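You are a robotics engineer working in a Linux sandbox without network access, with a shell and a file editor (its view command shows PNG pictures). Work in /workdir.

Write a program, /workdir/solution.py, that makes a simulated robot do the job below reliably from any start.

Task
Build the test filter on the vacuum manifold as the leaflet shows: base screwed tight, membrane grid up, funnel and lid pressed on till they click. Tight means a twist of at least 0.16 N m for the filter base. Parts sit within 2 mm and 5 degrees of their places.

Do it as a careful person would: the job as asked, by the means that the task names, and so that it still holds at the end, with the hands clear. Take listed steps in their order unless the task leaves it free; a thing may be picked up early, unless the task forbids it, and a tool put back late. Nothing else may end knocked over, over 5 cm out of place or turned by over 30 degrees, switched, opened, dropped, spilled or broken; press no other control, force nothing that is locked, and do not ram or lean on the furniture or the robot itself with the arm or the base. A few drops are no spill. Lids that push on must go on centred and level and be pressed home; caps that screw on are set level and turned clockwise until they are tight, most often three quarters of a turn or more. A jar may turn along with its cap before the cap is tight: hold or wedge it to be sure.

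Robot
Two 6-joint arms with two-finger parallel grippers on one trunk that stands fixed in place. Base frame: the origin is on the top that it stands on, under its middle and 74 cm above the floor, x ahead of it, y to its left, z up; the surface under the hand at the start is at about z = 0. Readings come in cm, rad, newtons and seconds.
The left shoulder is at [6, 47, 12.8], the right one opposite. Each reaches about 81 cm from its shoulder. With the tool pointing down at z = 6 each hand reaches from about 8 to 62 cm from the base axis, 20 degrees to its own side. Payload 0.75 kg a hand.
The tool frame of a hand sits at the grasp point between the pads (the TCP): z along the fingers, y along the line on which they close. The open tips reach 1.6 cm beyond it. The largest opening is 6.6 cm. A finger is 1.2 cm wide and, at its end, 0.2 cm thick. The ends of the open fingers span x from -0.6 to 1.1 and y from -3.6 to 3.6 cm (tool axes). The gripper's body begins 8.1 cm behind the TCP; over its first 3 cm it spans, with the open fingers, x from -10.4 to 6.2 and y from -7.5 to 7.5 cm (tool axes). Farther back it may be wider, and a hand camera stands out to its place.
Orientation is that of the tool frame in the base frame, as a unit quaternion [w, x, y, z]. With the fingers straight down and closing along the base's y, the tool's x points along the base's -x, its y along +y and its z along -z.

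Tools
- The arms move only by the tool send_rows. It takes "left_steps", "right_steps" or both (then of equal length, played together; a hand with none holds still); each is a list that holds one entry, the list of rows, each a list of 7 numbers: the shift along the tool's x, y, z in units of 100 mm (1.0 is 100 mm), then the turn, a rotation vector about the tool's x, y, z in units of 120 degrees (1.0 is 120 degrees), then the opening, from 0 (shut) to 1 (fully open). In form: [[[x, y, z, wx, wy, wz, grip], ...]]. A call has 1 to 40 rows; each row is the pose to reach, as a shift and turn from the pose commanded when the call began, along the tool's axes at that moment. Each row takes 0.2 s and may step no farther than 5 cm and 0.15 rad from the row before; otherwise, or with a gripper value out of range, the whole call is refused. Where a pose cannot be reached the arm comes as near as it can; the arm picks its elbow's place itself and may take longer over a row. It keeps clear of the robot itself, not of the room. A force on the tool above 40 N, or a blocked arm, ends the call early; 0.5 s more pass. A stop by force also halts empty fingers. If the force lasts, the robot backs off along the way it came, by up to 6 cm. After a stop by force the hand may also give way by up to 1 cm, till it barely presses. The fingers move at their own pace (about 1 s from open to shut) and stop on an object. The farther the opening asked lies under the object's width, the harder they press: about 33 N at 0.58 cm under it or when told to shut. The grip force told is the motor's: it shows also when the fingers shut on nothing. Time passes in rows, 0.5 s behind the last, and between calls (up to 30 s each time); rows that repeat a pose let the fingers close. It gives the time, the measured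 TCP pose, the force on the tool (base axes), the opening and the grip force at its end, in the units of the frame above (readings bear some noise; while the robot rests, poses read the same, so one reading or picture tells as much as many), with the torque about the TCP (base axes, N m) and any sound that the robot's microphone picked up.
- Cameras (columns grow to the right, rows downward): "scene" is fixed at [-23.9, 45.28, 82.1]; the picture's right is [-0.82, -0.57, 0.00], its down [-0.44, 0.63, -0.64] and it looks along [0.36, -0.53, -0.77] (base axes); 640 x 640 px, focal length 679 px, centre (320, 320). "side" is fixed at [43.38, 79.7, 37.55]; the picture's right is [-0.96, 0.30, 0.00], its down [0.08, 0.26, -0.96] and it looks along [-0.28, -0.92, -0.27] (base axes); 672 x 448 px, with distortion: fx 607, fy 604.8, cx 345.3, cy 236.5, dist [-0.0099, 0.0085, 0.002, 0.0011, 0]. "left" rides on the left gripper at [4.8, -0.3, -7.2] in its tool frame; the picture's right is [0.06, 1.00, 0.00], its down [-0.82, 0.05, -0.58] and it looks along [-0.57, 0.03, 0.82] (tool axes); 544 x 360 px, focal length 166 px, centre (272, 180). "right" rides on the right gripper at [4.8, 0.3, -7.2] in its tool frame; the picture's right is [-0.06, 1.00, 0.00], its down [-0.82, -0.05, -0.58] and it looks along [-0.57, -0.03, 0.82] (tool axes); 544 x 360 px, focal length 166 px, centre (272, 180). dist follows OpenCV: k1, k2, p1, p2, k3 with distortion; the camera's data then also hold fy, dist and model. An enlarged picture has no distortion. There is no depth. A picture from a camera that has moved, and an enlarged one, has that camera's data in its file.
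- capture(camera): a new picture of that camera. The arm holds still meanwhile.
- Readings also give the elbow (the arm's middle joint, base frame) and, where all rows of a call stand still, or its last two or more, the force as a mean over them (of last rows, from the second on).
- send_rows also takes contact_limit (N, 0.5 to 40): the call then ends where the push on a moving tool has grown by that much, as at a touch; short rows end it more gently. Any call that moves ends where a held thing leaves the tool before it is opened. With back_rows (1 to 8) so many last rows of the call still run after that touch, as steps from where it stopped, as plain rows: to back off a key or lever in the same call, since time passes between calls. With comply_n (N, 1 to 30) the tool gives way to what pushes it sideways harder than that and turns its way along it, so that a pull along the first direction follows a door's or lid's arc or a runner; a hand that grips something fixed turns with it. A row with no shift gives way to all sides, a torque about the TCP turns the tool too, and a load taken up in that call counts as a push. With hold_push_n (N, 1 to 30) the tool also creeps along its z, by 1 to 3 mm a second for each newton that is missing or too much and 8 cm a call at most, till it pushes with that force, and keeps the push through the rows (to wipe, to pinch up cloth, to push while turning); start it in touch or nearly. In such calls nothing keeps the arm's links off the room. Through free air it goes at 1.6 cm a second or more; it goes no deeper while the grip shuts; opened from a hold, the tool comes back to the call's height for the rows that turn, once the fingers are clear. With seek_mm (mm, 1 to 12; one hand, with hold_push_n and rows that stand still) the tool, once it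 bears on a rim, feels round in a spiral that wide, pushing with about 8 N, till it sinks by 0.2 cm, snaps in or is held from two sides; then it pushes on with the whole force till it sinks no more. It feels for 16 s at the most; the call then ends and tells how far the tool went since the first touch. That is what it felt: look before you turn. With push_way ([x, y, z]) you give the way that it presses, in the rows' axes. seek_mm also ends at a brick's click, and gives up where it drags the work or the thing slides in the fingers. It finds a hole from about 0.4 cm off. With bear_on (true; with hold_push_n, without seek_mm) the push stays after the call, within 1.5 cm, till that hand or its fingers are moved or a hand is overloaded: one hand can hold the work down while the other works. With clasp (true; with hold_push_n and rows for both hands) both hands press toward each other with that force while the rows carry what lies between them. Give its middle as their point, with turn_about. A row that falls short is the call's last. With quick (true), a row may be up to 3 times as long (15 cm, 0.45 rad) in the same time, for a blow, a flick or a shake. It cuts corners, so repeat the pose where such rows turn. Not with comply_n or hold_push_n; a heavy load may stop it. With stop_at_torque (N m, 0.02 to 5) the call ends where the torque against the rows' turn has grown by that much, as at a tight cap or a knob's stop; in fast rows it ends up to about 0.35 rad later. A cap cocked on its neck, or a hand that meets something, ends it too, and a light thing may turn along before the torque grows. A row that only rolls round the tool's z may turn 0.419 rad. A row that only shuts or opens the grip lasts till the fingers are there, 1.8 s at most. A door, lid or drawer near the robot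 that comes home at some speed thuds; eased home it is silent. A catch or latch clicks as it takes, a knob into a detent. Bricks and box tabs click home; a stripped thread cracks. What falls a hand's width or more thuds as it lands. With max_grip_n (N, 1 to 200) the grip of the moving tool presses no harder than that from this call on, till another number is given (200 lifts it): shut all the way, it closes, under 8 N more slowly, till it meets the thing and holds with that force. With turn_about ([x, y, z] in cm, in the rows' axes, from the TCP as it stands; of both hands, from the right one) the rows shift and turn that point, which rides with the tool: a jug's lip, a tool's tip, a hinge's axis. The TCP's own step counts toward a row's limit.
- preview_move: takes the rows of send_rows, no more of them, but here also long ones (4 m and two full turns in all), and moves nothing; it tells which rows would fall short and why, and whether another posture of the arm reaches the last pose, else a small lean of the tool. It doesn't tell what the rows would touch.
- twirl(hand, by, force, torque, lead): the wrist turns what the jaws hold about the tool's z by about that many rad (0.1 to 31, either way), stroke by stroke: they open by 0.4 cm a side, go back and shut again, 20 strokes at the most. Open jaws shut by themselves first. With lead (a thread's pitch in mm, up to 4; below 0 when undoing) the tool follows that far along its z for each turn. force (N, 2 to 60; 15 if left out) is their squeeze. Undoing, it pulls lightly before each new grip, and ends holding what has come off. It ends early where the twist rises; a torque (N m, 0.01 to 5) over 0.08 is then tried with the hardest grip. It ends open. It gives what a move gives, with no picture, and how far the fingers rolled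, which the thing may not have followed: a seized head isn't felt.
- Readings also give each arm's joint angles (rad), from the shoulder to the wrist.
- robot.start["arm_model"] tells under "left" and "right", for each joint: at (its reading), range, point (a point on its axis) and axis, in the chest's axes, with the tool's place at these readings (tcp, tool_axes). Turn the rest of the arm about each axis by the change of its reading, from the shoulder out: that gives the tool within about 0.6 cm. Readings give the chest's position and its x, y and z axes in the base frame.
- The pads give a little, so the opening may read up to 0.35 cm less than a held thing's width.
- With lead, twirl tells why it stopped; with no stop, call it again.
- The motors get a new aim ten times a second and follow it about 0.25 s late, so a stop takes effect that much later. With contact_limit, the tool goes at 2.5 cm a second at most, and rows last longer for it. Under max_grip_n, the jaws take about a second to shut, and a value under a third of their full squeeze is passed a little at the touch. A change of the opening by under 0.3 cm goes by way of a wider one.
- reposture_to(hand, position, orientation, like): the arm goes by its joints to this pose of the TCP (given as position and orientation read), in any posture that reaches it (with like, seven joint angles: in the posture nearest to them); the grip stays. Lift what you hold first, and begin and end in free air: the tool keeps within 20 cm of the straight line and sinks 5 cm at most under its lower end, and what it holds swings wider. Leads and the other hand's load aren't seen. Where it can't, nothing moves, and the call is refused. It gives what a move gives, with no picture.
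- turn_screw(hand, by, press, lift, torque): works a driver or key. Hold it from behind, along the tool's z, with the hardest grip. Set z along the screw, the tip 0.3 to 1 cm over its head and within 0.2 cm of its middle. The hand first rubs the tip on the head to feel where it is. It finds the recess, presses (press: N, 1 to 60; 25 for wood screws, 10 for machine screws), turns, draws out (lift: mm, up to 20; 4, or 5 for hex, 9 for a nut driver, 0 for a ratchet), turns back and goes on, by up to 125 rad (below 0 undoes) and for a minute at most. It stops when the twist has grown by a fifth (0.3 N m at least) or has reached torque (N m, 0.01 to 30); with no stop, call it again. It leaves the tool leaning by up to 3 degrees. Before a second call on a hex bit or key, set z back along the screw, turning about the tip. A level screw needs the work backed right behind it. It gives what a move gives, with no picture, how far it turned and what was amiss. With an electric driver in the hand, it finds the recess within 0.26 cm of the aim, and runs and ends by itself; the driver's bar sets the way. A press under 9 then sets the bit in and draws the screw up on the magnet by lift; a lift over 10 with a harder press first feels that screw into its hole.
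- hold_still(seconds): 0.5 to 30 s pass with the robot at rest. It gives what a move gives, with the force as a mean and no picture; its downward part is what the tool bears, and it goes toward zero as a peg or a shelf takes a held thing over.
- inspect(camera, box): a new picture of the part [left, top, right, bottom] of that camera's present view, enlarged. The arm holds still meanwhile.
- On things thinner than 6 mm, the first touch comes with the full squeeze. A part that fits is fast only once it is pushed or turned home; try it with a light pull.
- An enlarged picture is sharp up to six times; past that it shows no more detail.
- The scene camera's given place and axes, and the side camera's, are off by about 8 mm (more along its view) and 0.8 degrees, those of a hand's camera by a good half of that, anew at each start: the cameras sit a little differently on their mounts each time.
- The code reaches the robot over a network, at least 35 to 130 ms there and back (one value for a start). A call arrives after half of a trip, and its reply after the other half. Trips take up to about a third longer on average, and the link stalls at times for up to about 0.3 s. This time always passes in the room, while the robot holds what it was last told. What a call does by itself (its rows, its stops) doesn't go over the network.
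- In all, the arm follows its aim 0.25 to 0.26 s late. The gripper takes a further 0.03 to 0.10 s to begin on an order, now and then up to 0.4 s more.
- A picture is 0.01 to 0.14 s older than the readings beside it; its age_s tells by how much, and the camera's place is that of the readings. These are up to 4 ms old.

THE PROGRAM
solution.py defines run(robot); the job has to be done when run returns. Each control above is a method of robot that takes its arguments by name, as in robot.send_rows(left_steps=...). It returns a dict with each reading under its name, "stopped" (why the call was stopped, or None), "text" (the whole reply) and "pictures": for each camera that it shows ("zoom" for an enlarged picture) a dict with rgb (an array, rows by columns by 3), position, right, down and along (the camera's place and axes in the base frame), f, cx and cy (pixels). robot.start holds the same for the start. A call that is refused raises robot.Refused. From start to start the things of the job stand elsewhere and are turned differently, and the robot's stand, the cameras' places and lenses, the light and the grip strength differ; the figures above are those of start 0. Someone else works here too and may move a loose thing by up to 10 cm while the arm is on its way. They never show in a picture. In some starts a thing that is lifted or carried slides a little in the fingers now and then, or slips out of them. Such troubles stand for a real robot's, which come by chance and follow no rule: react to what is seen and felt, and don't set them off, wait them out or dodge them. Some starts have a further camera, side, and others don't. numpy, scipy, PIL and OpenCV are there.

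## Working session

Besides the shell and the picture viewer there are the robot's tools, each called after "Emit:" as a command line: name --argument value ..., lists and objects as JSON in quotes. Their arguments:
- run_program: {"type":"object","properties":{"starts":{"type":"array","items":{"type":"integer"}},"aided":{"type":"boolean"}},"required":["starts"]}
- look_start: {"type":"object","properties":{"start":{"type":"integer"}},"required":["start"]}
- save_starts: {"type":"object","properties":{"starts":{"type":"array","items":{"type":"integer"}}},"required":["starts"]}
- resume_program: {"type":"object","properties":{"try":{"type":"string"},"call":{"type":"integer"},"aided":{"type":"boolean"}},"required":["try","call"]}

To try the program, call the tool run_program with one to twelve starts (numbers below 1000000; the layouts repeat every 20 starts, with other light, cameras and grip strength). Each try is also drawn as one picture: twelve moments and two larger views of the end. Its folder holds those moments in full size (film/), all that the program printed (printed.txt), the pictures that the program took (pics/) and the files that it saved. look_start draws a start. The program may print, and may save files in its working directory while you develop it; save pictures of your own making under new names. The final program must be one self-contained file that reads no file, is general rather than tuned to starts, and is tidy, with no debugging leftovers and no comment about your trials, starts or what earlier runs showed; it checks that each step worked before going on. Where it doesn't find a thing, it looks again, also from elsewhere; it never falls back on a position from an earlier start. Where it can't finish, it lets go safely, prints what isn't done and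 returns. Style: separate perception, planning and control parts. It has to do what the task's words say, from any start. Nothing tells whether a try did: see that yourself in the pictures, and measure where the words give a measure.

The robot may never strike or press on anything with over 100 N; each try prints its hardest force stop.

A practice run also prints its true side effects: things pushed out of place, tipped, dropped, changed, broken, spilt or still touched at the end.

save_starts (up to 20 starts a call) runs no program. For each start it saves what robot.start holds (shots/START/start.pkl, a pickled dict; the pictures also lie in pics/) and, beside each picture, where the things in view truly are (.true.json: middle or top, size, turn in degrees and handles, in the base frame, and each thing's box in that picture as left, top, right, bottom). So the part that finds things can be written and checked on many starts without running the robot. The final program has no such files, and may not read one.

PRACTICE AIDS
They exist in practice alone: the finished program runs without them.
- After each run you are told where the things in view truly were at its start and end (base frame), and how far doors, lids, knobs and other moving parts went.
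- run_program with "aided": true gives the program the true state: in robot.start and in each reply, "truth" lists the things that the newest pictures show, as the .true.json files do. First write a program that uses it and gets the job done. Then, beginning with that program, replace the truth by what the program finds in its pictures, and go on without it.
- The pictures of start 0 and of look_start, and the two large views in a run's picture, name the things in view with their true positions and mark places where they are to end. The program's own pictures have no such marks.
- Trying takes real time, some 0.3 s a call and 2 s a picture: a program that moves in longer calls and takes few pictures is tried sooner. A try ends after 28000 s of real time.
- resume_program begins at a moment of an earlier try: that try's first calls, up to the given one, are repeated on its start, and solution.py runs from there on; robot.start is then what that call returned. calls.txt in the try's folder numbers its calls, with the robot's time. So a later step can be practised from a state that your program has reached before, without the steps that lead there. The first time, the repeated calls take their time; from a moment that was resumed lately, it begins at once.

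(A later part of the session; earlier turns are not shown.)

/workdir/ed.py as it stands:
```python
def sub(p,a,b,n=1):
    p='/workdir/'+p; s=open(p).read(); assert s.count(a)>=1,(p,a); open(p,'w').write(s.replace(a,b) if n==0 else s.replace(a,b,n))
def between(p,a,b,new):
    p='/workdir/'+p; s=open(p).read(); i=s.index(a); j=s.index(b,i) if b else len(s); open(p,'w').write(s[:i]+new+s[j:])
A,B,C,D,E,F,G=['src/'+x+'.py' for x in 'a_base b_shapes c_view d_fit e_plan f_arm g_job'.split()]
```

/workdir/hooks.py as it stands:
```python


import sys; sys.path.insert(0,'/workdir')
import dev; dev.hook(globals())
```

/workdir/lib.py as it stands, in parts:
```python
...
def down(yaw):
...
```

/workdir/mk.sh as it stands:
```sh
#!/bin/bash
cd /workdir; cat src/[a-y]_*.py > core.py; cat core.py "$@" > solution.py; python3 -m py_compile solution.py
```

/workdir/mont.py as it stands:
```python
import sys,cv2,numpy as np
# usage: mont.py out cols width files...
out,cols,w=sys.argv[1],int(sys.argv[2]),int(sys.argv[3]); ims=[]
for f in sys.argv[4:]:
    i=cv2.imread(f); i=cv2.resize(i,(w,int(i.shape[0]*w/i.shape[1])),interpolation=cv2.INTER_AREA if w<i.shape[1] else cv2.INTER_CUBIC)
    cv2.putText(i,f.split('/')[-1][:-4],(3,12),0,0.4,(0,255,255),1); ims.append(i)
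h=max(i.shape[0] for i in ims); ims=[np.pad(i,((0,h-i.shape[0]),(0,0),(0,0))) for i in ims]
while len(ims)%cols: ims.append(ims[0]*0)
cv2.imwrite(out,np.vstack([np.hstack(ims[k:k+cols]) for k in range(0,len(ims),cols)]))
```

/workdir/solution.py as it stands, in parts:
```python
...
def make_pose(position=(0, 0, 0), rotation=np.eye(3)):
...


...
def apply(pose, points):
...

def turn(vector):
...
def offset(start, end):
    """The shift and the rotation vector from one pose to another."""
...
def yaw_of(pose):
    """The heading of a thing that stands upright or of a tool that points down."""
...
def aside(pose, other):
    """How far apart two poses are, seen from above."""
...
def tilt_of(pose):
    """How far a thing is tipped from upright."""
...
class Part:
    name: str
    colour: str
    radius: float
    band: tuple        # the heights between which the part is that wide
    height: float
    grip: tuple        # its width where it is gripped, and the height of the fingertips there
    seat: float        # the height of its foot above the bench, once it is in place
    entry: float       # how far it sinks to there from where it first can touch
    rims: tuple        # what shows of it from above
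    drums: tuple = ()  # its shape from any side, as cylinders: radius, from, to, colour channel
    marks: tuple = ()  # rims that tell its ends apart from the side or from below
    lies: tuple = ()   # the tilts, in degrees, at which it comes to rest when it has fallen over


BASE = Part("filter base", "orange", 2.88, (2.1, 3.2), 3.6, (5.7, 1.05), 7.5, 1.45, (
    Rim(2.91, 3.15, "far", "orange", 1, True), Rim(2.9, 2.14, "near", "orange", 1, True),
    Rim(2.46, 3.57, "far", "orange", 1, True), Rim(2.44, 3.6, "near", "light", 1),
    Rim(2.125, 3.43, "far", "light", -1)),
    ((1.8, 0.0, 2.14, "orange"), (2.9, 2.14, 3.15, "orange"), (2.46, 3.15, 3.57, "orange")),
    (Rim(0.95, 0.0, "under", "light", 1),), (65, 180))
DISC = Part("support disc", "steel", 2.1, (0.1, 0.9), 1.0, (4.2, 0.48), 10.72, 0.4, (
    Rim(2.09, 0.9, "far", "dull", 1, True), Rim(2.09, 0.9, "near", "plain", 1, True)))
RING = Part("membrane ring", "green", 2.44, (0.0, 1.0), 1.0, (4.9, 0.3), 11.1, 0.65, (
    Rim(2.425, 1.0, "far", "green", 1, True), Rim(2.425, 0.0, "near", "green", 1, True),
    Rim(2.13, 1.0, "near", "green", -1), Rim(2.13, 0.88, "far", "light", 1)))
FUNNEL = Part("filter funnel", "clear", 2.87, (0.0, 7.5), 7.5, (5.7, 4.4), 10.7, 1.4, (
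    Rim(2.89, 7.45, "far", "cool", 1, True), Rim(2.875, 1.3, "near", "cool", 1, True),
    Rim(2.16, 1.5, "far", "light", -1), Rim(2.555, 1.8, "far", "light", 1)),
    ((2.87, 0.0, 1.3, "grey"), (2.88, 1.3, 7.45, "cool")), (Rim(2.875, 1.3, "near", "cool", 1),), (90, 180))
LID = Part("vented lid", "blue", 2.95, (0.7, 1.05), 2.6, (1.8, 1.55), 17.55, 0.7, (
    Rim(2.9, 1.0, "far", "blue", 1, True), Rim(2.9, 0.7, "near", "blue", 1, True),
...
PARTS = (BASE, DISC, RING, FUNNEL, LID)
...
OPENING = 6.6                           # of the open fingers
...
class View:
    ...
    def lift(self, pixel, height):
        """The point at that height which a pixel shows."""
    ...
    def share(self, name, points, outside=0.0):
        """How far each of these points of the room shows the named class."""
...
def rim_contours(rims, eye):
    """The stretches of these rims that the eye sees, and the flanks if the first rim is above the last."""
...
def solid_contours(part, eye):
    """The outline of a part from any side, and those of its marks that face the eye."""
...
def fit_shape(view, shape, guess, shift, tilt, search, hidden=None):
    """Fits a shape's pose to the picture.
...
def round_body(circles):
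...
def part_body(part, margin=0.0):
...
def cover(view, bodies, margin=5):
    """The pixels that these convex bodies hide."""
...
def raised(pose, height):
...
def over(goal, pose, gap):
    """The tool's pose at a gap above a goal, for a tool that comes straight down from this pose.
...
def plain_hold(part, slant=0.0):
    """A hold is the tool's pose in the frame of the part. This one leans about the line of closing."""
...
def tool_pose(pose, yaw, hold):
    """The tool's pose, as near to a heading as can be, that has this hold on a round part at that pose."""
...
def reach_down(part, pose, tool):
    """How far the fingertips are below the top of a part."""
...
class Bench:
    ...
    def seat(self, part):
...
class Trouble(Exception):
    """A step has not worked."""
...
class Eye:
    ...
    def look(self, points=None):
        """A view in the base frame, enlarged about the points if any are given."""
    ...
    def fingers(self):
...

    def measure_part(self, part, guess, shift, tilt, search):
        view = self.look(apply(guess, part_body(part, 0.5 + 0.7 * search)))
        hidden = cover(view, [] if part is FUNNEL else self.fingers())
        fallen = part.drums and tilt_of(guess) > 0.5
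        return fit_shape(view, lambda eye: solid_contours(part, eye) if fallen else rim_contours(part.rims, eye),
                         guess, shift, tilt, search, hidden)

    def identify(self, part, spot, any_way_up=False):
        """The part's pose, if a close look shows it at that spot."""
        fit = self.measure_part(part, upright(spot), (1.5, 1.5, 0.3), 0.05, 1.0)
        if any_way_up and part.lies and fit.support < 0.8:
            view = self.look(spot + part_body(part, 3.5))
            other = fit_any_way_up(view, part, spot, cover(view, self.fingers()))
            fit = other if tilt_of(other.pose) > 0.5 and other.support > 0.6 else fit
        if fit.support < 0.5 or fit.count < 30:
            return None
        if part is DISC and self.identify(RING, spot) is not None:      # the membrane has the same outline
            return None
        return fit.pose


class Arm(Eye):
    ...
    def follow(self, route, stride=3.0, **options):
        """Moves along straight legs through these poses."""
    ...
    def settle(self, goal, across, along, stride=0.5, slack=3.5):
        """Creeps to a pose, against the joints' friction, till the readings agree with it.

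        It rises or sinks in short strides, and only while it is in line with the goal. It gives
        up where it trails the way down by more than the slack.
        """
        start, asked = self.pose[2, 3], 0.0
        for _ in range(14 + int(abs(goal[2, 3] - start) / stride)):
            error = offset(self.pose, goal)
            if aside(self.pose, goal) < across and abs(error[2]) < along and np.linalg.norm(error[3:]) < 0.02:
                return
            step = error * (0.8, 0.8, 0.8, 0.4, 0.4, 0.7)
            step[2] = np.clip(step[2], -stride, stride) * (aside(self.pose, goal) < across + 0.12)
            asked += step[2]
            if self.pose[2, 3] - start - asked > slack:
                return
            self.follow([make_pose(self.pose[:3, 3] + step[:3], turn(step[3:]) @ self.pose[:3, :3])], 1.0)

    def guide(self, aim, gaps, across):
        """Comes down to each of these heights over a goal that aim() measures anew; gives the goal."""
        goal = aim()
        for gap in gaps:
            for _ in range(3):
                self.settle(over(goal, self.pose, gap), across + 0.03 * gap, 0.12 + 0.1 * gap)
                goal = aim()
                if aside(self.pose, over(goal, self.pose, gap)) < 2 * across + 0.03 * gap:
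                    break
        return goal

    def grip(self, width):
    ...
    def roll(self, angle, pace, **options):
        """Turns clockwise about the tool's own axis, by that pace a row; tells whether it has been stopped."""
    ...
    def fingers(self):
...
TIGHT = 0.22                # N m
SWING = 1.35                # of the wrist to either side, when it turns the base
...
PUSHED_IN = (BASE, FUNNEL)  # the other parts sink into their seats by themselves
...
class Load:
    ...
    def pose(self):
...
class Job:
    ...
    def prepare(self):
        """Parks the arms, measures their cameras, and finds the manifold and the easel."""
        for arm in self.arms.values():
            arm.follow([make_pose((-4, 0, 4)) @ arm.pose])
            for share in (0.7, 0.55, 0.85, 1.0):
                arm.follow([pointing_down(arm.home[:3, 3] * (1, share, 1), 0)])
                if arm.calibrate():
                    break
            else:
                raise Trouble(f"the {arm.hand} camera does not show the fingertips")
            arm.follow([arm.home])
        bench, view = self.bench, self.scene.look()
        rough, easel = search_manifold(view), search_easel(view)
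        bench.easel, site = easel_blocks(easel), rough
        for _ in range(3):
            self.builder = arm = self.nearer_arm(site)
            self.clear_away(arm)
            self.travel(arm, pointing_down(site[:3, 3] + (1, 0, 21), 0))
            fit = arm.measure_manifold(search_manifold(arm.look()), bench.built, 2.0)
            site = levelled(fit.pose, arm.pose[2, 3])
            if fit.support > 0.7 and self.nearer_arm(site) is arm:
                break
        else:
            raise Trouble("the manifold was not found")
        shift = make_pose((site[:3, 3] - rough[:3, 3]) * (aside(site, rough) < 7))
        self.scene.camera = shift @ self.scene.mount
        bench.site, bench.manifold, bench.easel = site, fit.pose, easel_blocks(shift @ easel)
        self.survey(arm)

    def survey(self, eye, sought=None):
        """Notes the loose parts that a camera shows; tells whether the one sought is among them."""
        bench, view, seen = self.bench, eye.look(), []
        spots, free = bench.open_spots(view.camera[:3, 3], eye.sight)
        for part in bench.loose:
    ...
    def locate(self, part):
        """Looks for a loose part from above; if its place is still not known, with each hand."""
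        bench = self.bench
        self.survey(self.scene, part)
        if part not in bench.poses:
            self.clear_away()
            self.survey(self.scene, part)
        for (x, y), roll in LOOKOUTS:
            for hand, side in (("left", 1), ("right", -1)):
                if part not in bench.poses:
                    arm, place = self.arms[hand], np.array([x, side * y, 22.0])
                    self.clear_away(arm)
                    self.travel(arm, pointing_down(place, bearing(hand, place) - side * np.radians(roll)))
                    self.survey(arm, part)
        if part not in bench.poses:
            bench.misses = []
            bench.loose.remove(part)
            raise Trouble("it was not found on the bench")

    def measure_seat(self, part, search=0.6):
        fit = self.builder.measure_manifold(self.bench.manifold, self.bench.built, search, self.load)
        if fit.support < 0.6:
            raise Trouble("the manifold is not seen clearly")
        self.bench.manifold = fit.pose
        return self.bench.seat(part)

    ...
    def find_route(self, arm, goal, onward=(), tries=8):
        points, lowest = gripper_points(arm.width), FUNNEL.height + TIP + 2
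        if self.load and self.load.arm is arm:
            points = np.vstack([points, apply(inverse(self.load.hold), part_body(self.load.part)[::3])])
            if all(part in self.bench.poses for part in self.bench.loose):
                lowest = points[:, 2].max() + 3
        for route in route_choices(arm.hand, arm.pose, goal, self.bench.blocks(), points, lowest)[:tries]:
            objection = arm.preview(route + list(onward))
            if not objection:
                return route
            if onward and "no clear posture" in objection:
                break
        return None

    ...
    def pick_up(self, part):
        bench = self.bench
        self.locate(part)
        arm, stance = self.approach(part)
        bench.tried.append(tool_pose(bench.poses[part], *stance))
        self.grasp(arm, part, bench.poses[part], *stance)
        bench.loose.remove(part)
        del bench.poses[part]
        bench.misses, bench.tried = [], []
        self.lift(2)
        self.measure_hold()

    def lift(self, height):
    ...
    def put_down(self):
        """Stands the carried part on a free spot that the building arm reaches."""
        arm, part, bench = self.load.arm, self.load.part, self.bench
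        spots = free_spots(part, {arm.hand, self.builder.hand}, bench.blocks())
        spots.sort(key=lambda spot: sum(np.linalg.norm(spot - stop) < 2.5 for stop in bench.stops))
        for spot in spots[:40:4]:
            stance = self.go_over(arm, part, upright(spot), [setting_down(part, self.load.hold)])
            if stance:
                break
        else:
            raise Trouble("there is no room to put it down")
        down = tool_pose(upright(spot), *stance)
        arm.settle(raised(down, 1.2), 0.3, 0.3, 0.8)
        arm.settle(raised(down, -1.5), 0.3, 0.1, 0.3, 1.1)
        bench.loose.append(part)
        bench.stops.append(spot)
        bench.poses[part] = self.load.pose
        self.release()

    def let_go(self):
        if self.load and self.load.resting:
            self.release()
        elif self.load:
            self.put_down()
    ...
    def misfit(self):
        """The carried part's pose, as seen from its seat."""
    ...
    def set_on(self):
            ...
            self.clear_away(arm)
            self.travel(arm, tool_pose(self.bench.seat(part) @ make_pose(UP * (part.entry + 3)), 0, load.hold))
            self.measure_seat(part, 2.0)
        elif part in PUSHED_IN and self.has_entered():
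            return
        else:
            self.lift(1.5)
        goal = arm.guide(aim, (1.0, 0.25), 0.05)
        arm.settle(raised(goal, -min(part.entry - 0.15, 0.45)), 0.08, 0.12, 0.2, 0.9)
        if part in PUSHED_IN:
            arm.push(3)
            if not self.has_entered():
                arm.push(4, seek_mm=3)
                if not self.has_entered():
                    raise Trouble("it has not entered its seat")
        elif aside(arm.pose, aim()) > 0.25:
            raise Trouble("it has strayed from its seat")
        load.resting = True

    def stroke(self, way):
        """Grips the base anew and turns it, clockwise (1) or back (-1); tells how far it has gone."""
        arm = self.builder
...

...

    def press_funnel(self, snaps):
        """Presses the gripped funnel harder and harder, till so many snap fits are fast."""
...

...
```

```bash
cd /workdir; python3 - <<'E'
from ed import *
# settle: keep rising when out of line, give up on a load from below
between(F,'        It rises or sinks in short strides','    def guide','''        It rises or sinks in short strides, and sinks only while it is in line with the goal. It
        gives up where it bears on something, or trails the way down by more than the slack.
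        """
        start, asked = self.pose[2, 3], 0.0
        for _ in range(14 + int(abs(goal[2, 3] - start) / stride)):
            error = offset(self.pose, goal)
            if aside(self.pose, goal) < across and abs(error[2]) < along and np.linalg.norm(error[3:]) < 0.02:
                return
            step = error * (0.8, 0.8, 0.8, 0.4, 0.4, 0.7)
            in_line = aside(self.pose, goal) < across + 0.12
            step[2] = np.clip(step[2], -stride * in_line, stride * (1.0 if in_line else 0.5))
            asked += step[2]
            if self.pose[2, 3] - start - asked > slack or (asked < 0 and self.force[2] > 18):
                return
            self.follow([make_pose(self.pose[:3, 3] + step[:3], turn(step[3:]) @ self.pose[:3, :3])], 1.0)

''')
between(F,'    def measure_part','    def identify','''    def measure_part(self, part, guess, shift, tilt, search):
        view = self.look(apply(guess, part_body(part, 0.5 + 0.7 * search)))
        seen_through = part is FUNNEL and reach_down(part, guess, self.pose) > 0
        hidden = cover(view, [] if seen_through else self.fingers())
        fallen = part.drums and tilt_of(guess) > 0.5
        fit = fit_shape(view, lambda eye: solid_contours(part, eye) if fallen else rim_contours(part.rims, eye),
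                        guess, shift, tilt, search, hidden)
        if part is DISC:        # its empty recess in the base has the same outline
            fit.support *= 1 - view.share("orange", apply(fit.pose, round_body([(1.2, DISC.height)]))).mean()
        return fit

''')
# all parts are located before anything is carried
sub(G,'''        self.survey(arm)

''','''        self.survey(arm)
        for part in PARTS:
            if part not in bench.poses:
                self.locate(part)

''')
sub(G,'"""Parks the arms, measures their cameras, and finds the manifold and the easel."""','"""Measures the hand cameras, and finds the manifold, the easel and the parts."""')
between(G,'        if part not in bench.poses:\n            bench.misses = []','    def measure_seat','''        return part in bench.poses

''')
sub(G,'''        self.locate(part)
        arm, stance''','''        if not self.locate(part):
            bench.misses = []
            bench.loose.remove(part)
            raise Trouble("it was not found on the bench")
        arm, stance''')
sub(G,'''        arm.settle(raised(down, 1.2), 0.3, 0.3, 0.8)
        arm.settle(raised(down, -1.5), 0.3, 0.1, 0.3, 1.1)
        bench.loose.append(part)
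        bench.stops.append(spot)
''','''        bench.stops.append(spot)
        arm.settle(raised(down, 1.2), 0.3, 0.3, 0.8)
        arm.settle(raised(down, -1.5), 0.3, 0.1, 0.3, 1.1)
        if arm.pose[2, 3] - down[2, 3] > 1.5:
            self.lift(2)
            raise Trouble("something is in the way where it was to be put down")
        bench.loose.append(part)
''')
sub(G,'''        arm.settle(raised(goal, -min(part.entry - 0.15, 0.45)), 0.08, 0.12, 0.2, 0.9)
''','''        arm.settle(raised(goal, -part.lead), 0.13 if part in PUSHED_IN else 0.08, 0.12, 0.2, 0.9)
''')
sub(B,'''    rims: tuple        # what''','''    lead: float        # how much of that way it is led, before it is let go or pushed
    rims: tuple        # what''')
sub(B,'7.5, 1.45, (','7.5, 1.45, 0.45, (')
sub(B,'10.72, 0.4, (','10.72, 0.4, 0.25, (')
sub(B,'11.1, 0.65, (','11.1, 0.65, 0.45, (')
sub(B,'10.7, 1.4, (','10.7, 1.4, 0.45, (')
sub(B,'17.55, 0.7, (','17.55, 0.7, 0.28, (')
between(G,'    def stroke','    def press_funnel','''    def regrip(self, yaw):
        """Takes a new, centred grip on the base at this heading."""
        arm = self.builder
        arm.grip(OPENING)
        arm.roll(yaw_of(arm.pose) - yaw, 0.3)
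        goal = tool_pose(self.bench.seat(BASE), yaw, plain_hold(BASE))
        arm.settle(over(goal, arm.pose, arm.pose[2, 3] - goal[2, 3]), 0.2, 0.5)
        arm.grip(0)
        if arm.width < BASE.grip[0] - 0.8:
            raise Trouble("it is not in the fingers as it was")

    def stroke(self, way):
        """Turns the base clockwise (1) or back (-1) with a new grip; tells how far it has gone."""
        arm = self.builder
        self.regrip(way * SWING)
        start = yaw_of(arm.pose)
        arm.roll(2 * way * SWING, 0.07, stop_at_torque=TIGHT if way > 0 else 3 * TIGHT)
        return abs(yaw_of(arm.pose) - start)

    def screw_tight(self):
        """Screws the base down till a new stroke is stopped at once; takes it off again if it has jammed."""
        self.builder.roll(SWING, 0.07, stop_at_torque=TIGHT)
        for strokes in range(1, 17):
            if self.stroke(1) < 0.4:
                break
        else:
            self.regrip(0)
            raise Trouble("it does not get tight")
        self.regrip(0)
        if self.misfit()[2, 3] > 0.35:
            for _ in range(strokes):
                self.stroke(-1)
            self.regrip(0)
            self.lift(1.5)
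            raise Trouble("it has jammed on its thread")

''')
sub(G,'''            if all(part in self.bench.poses for part in self.bench.loose):
''','''            if all(part in self.bench.poses for part in self.bench.loose):
''')
E
./mk.sh hooks.py && cd /tmp/sm && python3 -c "import runpy; runpy.run_path('/workdir/solution.py')" && echo ok; cd /workdir;  sed -n '/===== vented/,$p' runs/028_start88/log.txt | grep -av "      \. " | cut -c1-170 | tail -62 | head -48
```

```text
ok
[580]    f136_manifold_measure_seat sup 1.00 n 91 pos [19.25 -5.47 -0.24] d [-0.03  0.03 -0.02] tilt [-1.6 -2.2] 
[588]    settle 8 err mm [ 0.5 -0.  -0.2] deg 0.2
[589]    f137_lid_measure_hold sup 1.00 n 85 pos [18.63 -4.98 18.19] d [-0.05  0.01 -0.03] tilt [-1.2 -1.8] T[18.0, -5.0] z18.5 tilt0 yaw-131.0
[589]    hold [ 0.1  -0.02  3.09] [-0.8  0.2] 1.65
[590]    f138_manifold_measure_seat sup 1.00 n 92 pos [19.19 -5.45 -0.27] d [-0.06  0.02 -0.03] tilt [-1.5 -2.2] 
[596]    settle 6 err mm [-1.   0.4  2.9] deg 0.3
[597]    f139_lid_measure_hold sup 1.00 n 86 pos [18.51 -4.97 17.8 ] d [-0.02 -0.02 -0.  ] tilt [-1.1 -1.8] T[17.9, -4.9] z18.1 tilt0 yaw-131.0
[597]    hold [ 0.1  -0.02  3.09] [-0.7  0.3] 1.65
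[598]    f140_manifold_measure_seat sup 1.00 n 94 pos [19.21 -5.48 -0.24] d [ 0.01 -0.03  0.03] tilt [-1.1 -2.2] 
[598] release
[603]    settle 4 err mm [-0.1 -0.6 -4.9] deg 0.3
[604]    f141_manifold_measure_seat sup 1.00 n 102 pos [19.24 -5.5  -0.22] d [ 0.04 -0.02  0.02] tilt [-1.3 -2.2] 
[605]    f142_lid_find_on_stack sup 1.00 n 130 pos [18.54 -5.02 17.61] d [-0.16  0.05  0.3 ] tilt [1.1 3. ] T[18.0, -5.0] z17.6 tilt5 yaw-132.0
[605] PLACED [0.04 0.15 0.3 ] [-2.4 -4.8] snaps 1 T[18.0, -5.0] z17.6 tilt5 yaw-132.0
[605] !!! install it does not sit right
[605] recover
[605] ===== vented lid T[18.0, -5.0] z17.6 tilt5 yaw-132.0
[606]    f143_manifold_measure_seat sup 1.00 n 102 pos [19.24 -5.51 -0.22] d [ 0. -0. -0.] tilt [-1.3 -2.2] 
[607]    f144_lid_find_on_stack sup 1.00 n 130 pos [18.54 -5.02 17.61] d [-0.16  0.05  0.29] tilt [1.1 3. ] T[18.0, -5.0] z17.6 tilt5 yaw-132.0
[607] grasp
[608]    f145_lid_aim sup 1.00 n 130 pos [18.54 -5.02 17.62] d [-0.    0.    0.01] tilt [1.2 3.1] T[18.0, -5.0] z17.6 tilt5 yaw-132.0
[612]    settle 4 err mm [ 0.3  0.5 -1.8] deg 0.7
[613]    f146_lid_aim sup 1.00 n 124 pos [18.5  -5.   17.54] d [-0.04  0.01 -0.08] tilt [1.1 3. ] T[18.0, -5.0] z17.6 tilt5 yaw-132.0
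[624]    settle 11 err mm [ 0.2 -0.4 -1.1] deg 0.3
[625]    f147_lid_aim sup 1.00 n 117 pos [18.47 -4.99 17.5 ] d [-0.03  0.02 -0.04] tilt [1.1 3. ] T[18.0, -5.0] z17.6 tilt5 yaw-132.0
[626] set_on
[628]    settle 2 err mm [-0.7 -0.8 -0.7] deg 0.2
[629]    f148_lid_measure_hold sup 1.00 n 85 pos [18.42 -5.13 18.93] d [ 0.03 -0.06  0.01] tilt [1.1 2.9] T[17.9, -5.2] z19.0 tilt5 yaw-133.0
[629]    hold [ 0.06 -0.01  3.09] [0.2 0.2] 1.67
[630]    f149_manifold_measure_seat sup 1.00 n 83 pos [19.18 -5.54 -0.34] d [-0.07 -0.04 -0.12] tilt [-1.8 -2.1] 
[636]    settle 6 err mm [0.3 0.2 0. ] deg 0.4
[637]    f150_lid_measure_hold sup 1.00 n 85 pos [18.47 -4.87 18.86] d [-0.04  0.03 -0.03] tilt [-1.4 -1.8] T[17.9, -4.9] z19.1 tilt0 yaw-133.0
[637]    hold [ 0.06 -0.01  3.09] [0.1 0.2] 1.67
[638]    f151_manifold_measure_seat sup 1.00 n 89 pos [19.24 -5.47 -0.26] d [0.06 0.07 0.08] tilt [-1.8 -2.1] 
[643]    settle 5 err mm [ 0.2 -0.7 -2.2] deg 0.6
[644]    f152_lid_measure_hold sup 1.00 n 85 pos [18.64 -5.1  18.75] d [-0.01  0.01 -0.  ] tilt [-1.9 -1.6] T[18.0, -5.1] z19.0 tilt1 yaw-133.0
[644]    hold [ 0.06 -0.02  3.09] [0.1 0.2] 1.67
[645]    f153_manifold_measure_seat sup 1.00 n 91 pos [19.24 -5.49 -0.25] d [ 0.01 -0.02  0.01] tilt [-1.3 -2.3] 
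[653]    settle 8 err mm [ 0.1 -0.  -0.9] deg 0.4
[654]    f154_lid_measure_hold sup 1.00 n 86 pos [18.64 -5.02 18.16] d [-0.01  0.01  0.01] tilt [-1.8 -1.7] T[18.1, -5.0] z18.4 tilt0 yaw-133.0
[654]    hold [ 0.06 -0.01  3.09] [0.1 0.3] 1.67
[655]    f155_manifold_measure_seat sup 1.00 n 91 pos [19.2  -5.47 -0.26] d [-0.04  0.02 -0.01] tilt [-1.5 -2.2] 
[659]    settle 4 err mm [-0.1  0.2 -0.2] deg 0.2
[660]    f156_lid_measure_hold sup 1.00 n 85 pos [18.57 -4.98 17.48] d [-0.06  0.02 -0.03] tilt [-1.6 -1.8] T[18.0, -4.9] z17.8 tilt0 yaw-133.0
[660]    hold [ 0.06 -0.02  3.09] [0.2 0.2] 1.67
[661]    f157_manifold_measure_seat sup 1.00 n 93 pos [19.17 -5.48 -0.28] d [-0.03 -0.   -0.02] tilt [-1.4 -2.2] 
[661] release
[666]    settle 4 err mm [-0.5  0.  -5.4] deg 0.2
```

```bash
cd /workdir; python3 - <<'E'
from ed import *
sub(B,'17.55, 0.7, 0.28, (','17.55, 0.7, 0.36, (')
E
./mk.sh hooks.py
```

```text
(no output)
```

Emit:
run_program --starts '[96,100,117,102,105,107,109,111,112,114,115,121]' --aided true

```text
start 96: the program ran to its end; ended at 693 s after 735 calls; force stops 0; side effects: none; picture: runs/029_start96/film.png
truly, at the start (base frame, cm): support disc middle [28.0, 10.9, 0.5], turned 34.0 degrees; membrane ring middle [18.6, -24.2, 0.5], turned 106.0 degrees; filter base middle [26.9, -33.6, 1.8], turned 145.0 degrees; filter funnel middle [7.0, -11.0, 3.8], turned -91.0 degrees; vented lid middle [11.2, 9.9, 1.3], turned 48.0 degrees; leaflet middle [43.9, -14.9, 13.3], turned -87.0 degrees
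truly, at the end (base frame, cm): support disc middle [18.0, -5.0, 11.2], turned -7.0 degrees; membrane ring middle [18.0, -5.0, 11.6], turned 39.0 degrees; filter base middle [18.0, -5.0, 9.3], turned 108.0 degrees; filter funnel middle [18.0, -5.0, 14.5], turned 178.0 degrees; vented lid middle [18.0, -5.0, 18.8], turned 37.0 degrees; leaflet middle [43.9, -14.9, 13.3], turned -87.0 degrees
The filter is built.

start 100: the program ran to its end; ended at 600 s after 714 calls; force stops 0; side effects: none; picture: runs/029_start100/film.png
truly, at the start (base frame, cm): support disc middle [31.2, 22.0, 0.5], turned 89.0 degrees; membrane ring middle [16.1, -36.8, 0.5], turned -167.0 degrees; filter base middle [28.6, -19.3, 1.8], turned 140.0 degrees; filter funnel middle [28.5, 1.0, 3.8], turned 145.0 degrees; vented lid middle [10.1, 32.0, 1.3], turned 159.0 degrees; leaflet middle [51.2, -4.2, 13.3], turned -89.0 degrees
truly, at the end (base frame, cm): support disc middle [18.0, -5.0, 11.2], turned -58.0 degrees; membrane ring middle [18.0, -5.0, 11.6], turned 160.0 degrees; filter base middle [18.0, -5.0, 9.3], turned 91.0 degrees; filter funnel middle [18.0, -5.0, 14.5], turned 78.0 degrees; vented lid middle [18.0, -5.0, 18.8], turned 136.0 degrees
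The filter is built.

start 117: the program ran to its end; ended at 559 s after 623 calls; force stops 0; side effects: none; picture: runs/029_start117/film.png
truly, at the start (base frame, cm): support disc middle [26.0, 5.1, 0.5], turned -139.0 degrees; membrane ring middle [24.0, 13.5, 0.5], turned -40.0 degrees; filter base middle [4.7, 12.4, 1.8], turned 89.0 degrees; filter funnel middle [20.2, -19.2, 3.8], turned -136.0 degrees; vented lid middle [20.2, -8.8, 1.3], turned 90.0 degrees
truly, at the end (base frame, cm): support disc middle [12.0, 5.0, 11.2], turned -87.0 degrees; membrane ring middle [12.0, 5.0, 11.6], turned 27.0 degrees; filter base middle [12.0, 5.0, 9.3], turned 111.0 degrees; filter funnel middle [12.0, 5.0, 14.5], turned -62.0 degrees; vented lid middle [12.0, 5.0, 18.8], turned 167.0 degrees
filter funnel: it is not seen clearly
The filter is built.

start 102: the program ran to its end; ended at 682 s after 791 calls; force stops 0; side effects: none; picture: runs/029_start102/film.png
truly, at the start (base frame, cm): support disc middle [20.0, 6.1, 0.5], turned 104.0 degrees; membrane ring middle [8.5, 22.5, 0.5], turned 56.0 degrees; filter base middle [17.5, 21.3, 1.8], turned 28.0 degrees; filter funnel middle [7.7, -12.4, 3.8], turned -51.0 degrees; vented lid middle [22.4, -9.0, 1.3], turned 22.0 degrees
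truly, at the end (base frame, cm): support disc middle [12.0, 5.0, 11.2], turned -79.0 degrees; membrane ring middle [12.0, 4.9, 11.6], turned 123.0 degrees; filter base middle [12.0, 5.0, 9.3], turned 22.0 degrees; filter funnel middle [12.0, 5.0, 14.5], turned 9.0 degrees; vented lid middle [12.0, 5.0, 18.8], turned 96.0 degrees
membrane ring: it is not seen clearly
The filter is built.

start 105: the program ran to its end; ended at 629 s after 727 calls; force stops 0; side effects: none; picture: runs/029_start105/film.png
truly, at the start (base frame, cm): support disc middle [1.5, 8.7, 0.5], turned -96.0 degrees; membrane ring middle [25.8, -7.9, 0.5], turned -130.0 degrees; filter base middle [15.4, -15.4, 1.8], turned 73.0 degrees; filter funnel middle [3.7, -11.6, 3.8], turned -136.0 degrees; vented lid middle [24.7, 19.9, 1.3], turned 10.0 degrees; leaflet middle [47.2, -3.9, 13.3], turned -96.0 degrees
truly, at the end (base frame, cm): support disc middle [18.0, 5.1, 11.2], turned -22.0 degrees; membrane ring middle [18.0, 5.0, 11.6], turned -97.0 degrees; filter base middle [18.0, 5.0, 9.3], turned 131.0 degrees; filter funnel middle [18.0, 5.0, 14.5], turned -74.0 degrees; vented lid middle [18.0, 5.0, 18.8], turned 68.0 degrees
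support disc: it is not seen clearly
The filter is built.

start 107: the program ran to its end; ended at 644 s after 707 calls; force stops 0; side effects: none; picture: runs/029_start107/film.png
truly, at the start (base frame, cm): support disc middle [15.5, -33.2, 0.5], turned 70.0 degrees; membrane ring middle [30.1, 22.3, 0.5], turned 76.0 degrees; filter base middle [20.6, 4.8, 1.8], turned 36.0 degrees; filter funnel middle [28.2, -21.6, 3.8], turned -65.0 degrees; vented lid middle [30.2, -8.8, 1.3], turned 12.0 degrees
truly, at the end (base frame, cm): support disc middle [12.0, 5.1, 11.2], turned 147.0 degrees; membrane ring middle [12.0, 5.0, 11.6], turned 122.0 degrees; filter base middle [12.0, 5.0, 9.3], turned 100.0 degrees; filter funnel middle [12.0, 5.0, 14.5], turned 20.0 degrees; vented lid middle [12.0, 5.0, 18.8], turned 74.0 degrees
filter base: it is not seen clearly
The filter is built.

start 109: the program ran to its end; ended at 417 s after 605 calls; force stops 0; side effects: none; picture: runs/029_start109/film.png
truly, at the start (base frame, cm): support disc middle [9.4, -5.5, 0.5], turned -36.0 degrees; membrane ring middle [10.2, -17.2, 0.5], turned 62.0 degrees; filter base middle [2.4, -29.6, 1.8], turned -68.0 degrees; filter funnel middle [16.0, 29.9, 3.8], turned 58.0 degrees; vented lid middle [9.9, 5.3, 1.3], turned -101.0 degrees; leaflet middle [42.8, -15.9, 13.3], turned -90.0 degrees
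truly, at the end (base frame, cm): support disc middle [7.2, -7.6, 0.5], turned 7.0 degrees; membrane ring middle [10.2, -17.2, 0.5], turned 62.0 degrees; filter base middle [18.0, -5.0, 9.3], turned -152.0 degrees; filter funnel middle [16.0, 29.9, 3.8], turned 58.0 degrees; vented lid middle [9.9, 5.3, 1.3], turned -101.0 degrees; leaflet middle [42.8, -15.9, 13.3], turned -90.0 degrees
filter base: it is not seen clearly
support disc: the left arm has no clear route
support disc: the left arm has no clear route
support disc: the left arm has no clear route
support disc: the left arm has no clear route
support disc: the left arm has no clear route
support disc: the left arm has no clear route
support disc: the left arm has no clear route
support disc: the left arm has no clear route
support disc: the left arm has no clear route
Stopped: the support disc could not be fitted.
Stopped: the left arm has no clear route.
Not done: support disc, membrane ring, filter funnel, vented lid.

start 111: the program ran to its end; ended at 12 s after 18 calls; force stops 0; side effects: none; picture: runs/029_start111/film.png
truly, at the start (base frame, cm): support disc middle [2.9, 24.9, 0.5], turned -144.0 degrees; membrane ring middle [15.5, -18.4, 0.5], turned -47.0 degrees; filter base middle [33.1, -4.1, 1.8], turned 162.0 degrees; filter funnel middle [3.4, 12.0, 3.8], turned 160.0 degrees; vented lid middle [17.8, 36.9, 1.3], turned 104.0 degrees; leaflet middle [50.1, 8.3, 13.3], turned -88.0 degrees
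truly, at the end (base frame, cm): support disc middle [2.9, 24.9, 0.5], turned -144.0 degrees; membrane ring middle [15.5, -18.4, 0.5], turned -47.0 degrees; filter base middle [33.1, -4.1, 1.8], turned 162.0 degrees; filter funnel middle [3.4, 12.0, 3.8], turned 160.0 degrees; vented lid middle [17.8, 36.9, 1.3], turned 104.0 degrees
Stopped: the right camera does not show the fingertips.
Not done: filter base, support disc, membrane ring, filter funnel, vented lid.

start 112: the program ran to its end; ended at 633 s after 698 calls; force stops 0; side effects: none; picture: runs/029_start112/film.png
truly, at the start (base frame, cm): support disc middle [31.0, 9.1, 0.5], turned 149.0 degrees; membrane ring middle [25.3, 23.0, 0.5], turned -76.0 degrees; filter base middle [22.5, 13.5, 1.8], turned 134.0 degrees; filter funnel middle [16.4, -8.6, 3.8], turned 64.0 degrees; vented lid middle [14.3, -21.5, 1.3], turned -28.0 degrees
truly, at the end (base frame, cm): support disc middle [12.0, 5.0, 11.2], turned -155.0 degrees; membrane ring middle [12.0, 5.0, 11.6], turned -24.0 degrees; filter base middle [12.0, 5.0, 9.3], turned 155.0 degrees; filter funnel middle [12.0, 5.0, 14.5], turned 94.0 degrees; vented lid middle [12.0, 5.0, 18.8], turned 33.0 degrees
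The filter is built.

start 114: the program ran to its end; ended at 837 s after 1026 calls; force stops 0; side effects: none; picture: runs/029_start114/film.png
truly, at the start (base frame, cm): support disc middle [10.3, 6.3, 0.5], turned 103.0 degrees; membrane ring middle [18.9, -41.1, 0.5], turned -3.0 degrees; filter base middle [25.1, -23.9, 1.8], turned -106.0 degrees; filter funnel middle [11.9, 24.0, 3.8], turned -71.0 degrees; vented lid middle [22.7, 10.4, 1.3], turned -148.0 degrees; leaflet middle [46.3, -11.5, 13.3], turned -87.0 degrees
truly, at the end (base frame, cm): support disc middle [1.8, 1.2, 0.5], turned 123.0 degrees; membrane ring middle [18.9, -41.1, 0.5], turned -3.0 degrees; filter base middle [18.0, -5.0, 9.3], turned -154.0 degrees; filter funnel middle [11.9, 24.0, 3.8], turned -71.0 degrees; vented lid middle [22.7, 10.4, 1.3], turned -148.0 degrees; leaflet middle [46.3, -11.5, 13.3], turned -87.0 degrees
support disc: it is not seen clearly
support disc: it is not where it was seen
support disc: it was not found on the bench
support disc: it was not found on the bench
support disc: it was not found on the bench
support disc: it was not found on the bench
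support disc: it was not found on the bench
support disc: it was not found on the bench
support disc: it was not found on the bench
Stopped: the support disc could not be fitted.
Not done: support disc, membrane ring, filter funnel, vented lid.

start 115: the program ran to its end; ended at 800 s after 886 calls; force stops 0; side effects: none; picture: runs/029_start115/film.png
truly, at the start (base frame, cm): support disc middle [19.9, 12.5, 0.5], turned 85.0 degrees; membrane ring middle [9.0, -8.5, 0.5], turned -27.0 degrees; filter base middle [17.2, -22.3, 1.8], turned 120.0 degrees; filter funnel middle [0.5, 29.7, 3.8], turned -40.0 degrees; vented lid middle [8.9, 12.8, 1.3], turned -94.0 degrees; leaflet middle [43.3, 6.9, 13.3], turned -79.0 degrees
truly, at the end (base frame, cm): support disc middle [18.0, -5.0, 11.2], turned 55.0 degrees; membrane ring middle [18.0, -5.0, 11.6], turned -12.0 degrees; filter base middle [18.0, -5.0, 9.3], turned -27.0 degrees; filter funnel middle [18.0, -5.0, 14.5], turned -84.0 degrees; vented lid middle [18.0, -5.0, 18.8], turned -128.0 degrees
membrane ring: the fingers have missed it
The filter is built.

start 121: the program ran to its end; ended at 638 s after 747 calls; force stops 0; side effects: none; picture: runs/029_start121/film.png
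truly, at the start (base frame, cm): support disc middle [32.0, 16.6, 0.5], turned -159.0 degrees; membrane ring middle [6.0, -33.7, 0.5], turned -25.0 degrees; filter base middle [1.5, -14.9, 1.8], turned -5.0 degrees; filter funnel middle [19.5, 15.7, 3.8], turned 66.0 degrees; vented lid middle [0.1, 23.3, 1.3], turned -119.0 degrees; leaflet middle [43.5, -14.8, 13.3], turned -103.0 degrees
truly, at the end (base frame, cm): support disc middle [18.0, -5.0, 11.2], turned 110.0 degrees; membrane ring middle [18.0, -5.0, 11.6], turned 53.0 degrees; filter base middle [18.0, -5.0, 9.3], turned -54.0 degrees; filter funnel middle [18.0, -5.0, 14.5], turned 4.0 degrees; vented lid middle [18.0, -5.0, 18.8], turned -139.0 degrees; leaflet middle [43.5, -14.8, 13.3], turned -103.0 degrees
The filter is built.
```

```bash
cd /workdir; grep -a calib runs/029_start111/log.txt | cut -c1-120; python3 mont.py tmp/m.png 3 560 runs/029_start111/f00[1-6]*.jpg; sed -n '/===== support/,$p' runs/029_start109/log.txt | grep -av "      \. \|identify" | cut -c1-170 | head -50
```

```text
[4]    f001_calibrate_prepare sup 1.00 n 96 pos [21.17 29.38 29.93] d [ 0.34 -0.33 -0.48] tilt [ 81.1 160.3] 
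[9]    f002_calibrate_prepare sup 0.34 n 33 pos [ 20.88 -29.47  30.9 ] d [0.09 0.2  0.11] tilt [ -2.8 178.6] 
[12]    f003_calibrate_prepare sup 0.34 n 33 pos [ 20.94 -23.33  29.58] d [0.09 0.2  0.1 ] tilt [177.2 -24.3] 
[15]    f004_calibrate_prepare sup 0.34 n 33 pos [ 21.34 -35.08  29.99] d [0.1  0.2  0.11] tilt [-175.1  -38.8] 
[18]    f005_calibrate_prepare sup 0.56 n 54 pos [ 21.05 -42.26  30.17] d [0.11 0.21 0.08] tilt [-179.5    4.1] 
[208] ===== support disc T[9.4, -5.5] z0.0 tilt0 yaw-36.0
[214] seen scene True 6 {'ring': [9.8, -16.2], 'lid': [9.5, 6.3], 'disc': [9.0, -4.5], 'funnel': [17.9, 32.1]}
[216] preview short: row 6, 7 (row 6: the arm would meet the robot's body; short by 0.5 cm a
[218] over right [ 9.02 -4.51 -0.01] yaw 131 lean 10 3 calls
[223] seen right True 5 {'ring': [10.3, -16.0], 'lid': [9.4, 6.3], 'disc': [9.2, -4.5], 'funnel': [17.9, 32.1]}
[224] preview short: row 3 (row 3: the arm would meet the robot's body; short by 1.2 cm and 
[226] preview short: row 7, 8 (row 7: the arm would meet the robot's body; short by 1.7 cm a
[227] preview short: row 6 (row 6: the arm would meet the robot's body; short by 1.5 cm and 
[228] preview short: row 7, 8 (row 7: the arm would meet the robot's body; short by 1.6 cm a
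[229] preview short: row 7, 8 (row 7: the arm would meet the robot's body; short by 2.0 cm a
[230] preview short: row 10, 11 (row 10: the arm would meet the robot's body; short by 1.6 c
[231] preview short: row 7, 8 (row 7: the arm would meet the robot's body; short by 2.3 cm a
[232] preview short: row 10 (row 10: the arm would meet the robot's body; short by 1.2 cm an
[233] preview short: row 10, 11 (row 10: the arm would meet the robot's body; short by 1.7 c
[234] preview short: row 10 (row 10: the arm would meet the robot's body; short by 0.9 cm an
[235] preview short: row 7, 8 (row 7: the arm would meet the robot's body; short by 0.8 cm a
[236] preview short: row 8 (row 8: the arm would meet the robot's body; short by 1.8 cm and 
[236] over right [ 9.25 -4.52 -0.18] None 11 calls
[241] over left [ 9.25 -4.52 -0.18] yaw -176 lean 10 4 calls
[246] seen left True 5 {'ring': [9.8, -17.7], 'lid': [11.7, 4.6], 'disc': [10.1, -6.1], 'funnel': [17.9, 32.1]}
[247] grasp
[249]    f083_disc_aim sup 0.92 n 68 pos [ 9.84 -6.1  -0.18] d [-0.27 -0.04 -0.05] tilt [ 0.4 -2.3] T[9.4, -5.5] z0.0 tilt0 yaw-36.0
[254]    settle 5 err mm [ 0.5 -0.1  0.8] deg 0.1
[255]    f084_disc_aim sup 0.91 n 67 pos [ 9.74 -6.1  -0.22] d [-0.1  -0.   -0.03] tilt [ 0.7 -2.6] T[9.4, -5.5] z0.0 tilt0 yaw-36.0
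[256]    settle 1 err mm [ 0.9 -0.  -0.8] deg 0.4
[257]    f085_disc_aim sup 0.78 n 58 pos [ 9.73 -6.11 -0.16] d [-0.01 -0.01  0.05] tilt [ 0.5 -2.6] T[9.4, -5.5] z0.0 tilt0 yaw-36.0
[258]    settle 1 err mm [-1.  -0.2 -2. ] deg 0.2
[259]    f086_disc_aim sup 0.80 n 59 pos [ 9.71 -6.15 -0.18] d [-0.02 -0.04 -0.01] tilt [ 0.6 -2.2] T[9.4, -5.5] z0.0 tilt0 yaw-36.0
[267]    settle 8 err mm [-0.5 -0.4  1. ] deg 0.2
[268]    f087_disc_aim sup 0.84 n 62 pos [ 9.68 -6.16 -0.13] d [-0.03 -0.01  0.05] tilt [ 1.1 -3. ] T[9.4, -5.5] z0.0 tilt0 yaw-36.0
[271]    settle 3 err mm [ 0.4  0.6 -0.5] deg 0.3
[272]    f088_disc_aim sup 0.82 n 61 pos [ 9.65 -6.16 -0.12] d [-0.03 -0.    0.01] tilt [ 1.3 -3.1] T[9.4, -5.5] z0.0 tilt0 yaw-36.0
[282]    settle 10 err mm [0.6 0.2 0.6] deg 0.3
[283]    f089_disc_aim sup 0.88 n 65 pos [ 9.7  -6.16 -0.1 ] d [0.04 0.   0.02] tilt [ 1.2 -3.2] T[9.4, -5.5] z0.0 tilt0 yaw-36.0
[289]    settle 5 err mm [-0.3 -1.5  1.5] deg 0.0
[290]    f090_disc_measure_hold sup 0.93 n 53 pos [ 9.65 -6.32  2.16] d [-0.02 -0.01  0.11] tilt [ 1.1 -3.2] T[9.3, -5.8] z2.3 tilt0 yaw-36.0
[290]    hold [-0.39  0.04  2.19] [10.1 -0.5] 4.04
[290] put_down
[292] CALL    ['left hand out of reach, approached as far as the arm can: row 14 (row 14: joint 3 at its end (1 is at the shoulder); sho'] [7.9, -8.25, 12.44] [-0.8, -2.7
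[292] over left [ 8. -8.  0.] yaw -133 lean 10 2 calls
[302]    settle 10 err mm [0.1 0.3 1.3] deg 0.2
[307]    settle 5 err mm [ 0.4 -0.7 22.5] deg 0.6
[307] release
[313]    settle 5 err mm [ 0.4  0.3 -4.1] deg 0.6
[317] seen scene True 4 {'ring': [9.8, -16.2], 'lid': [11.7, 4.6], 'funnel': [17.9, 32.1], 'disc': [6.8, -6.5]}
[319] preview hort: row 2 (row 2: the arm is stretched; short by 2.4 cm and 0.0 rad; another
[320] preview hort: row 2 (row 2: the arm is stretched; short by 2.4 cm and 0.0 rad; another
[321] preview hort: row 2 (row 2: the arm is stretched; short by 2.4 cm and 0.0 rad; another
[322] preview hort: row 2 (row 2: the arm is stretched; short by 2.4 cm and 0.0 rad; another
[323] preview hort: row 2 (row 2: the arm is stretched; short by 2.4 cm and 0.0 rad; another
```

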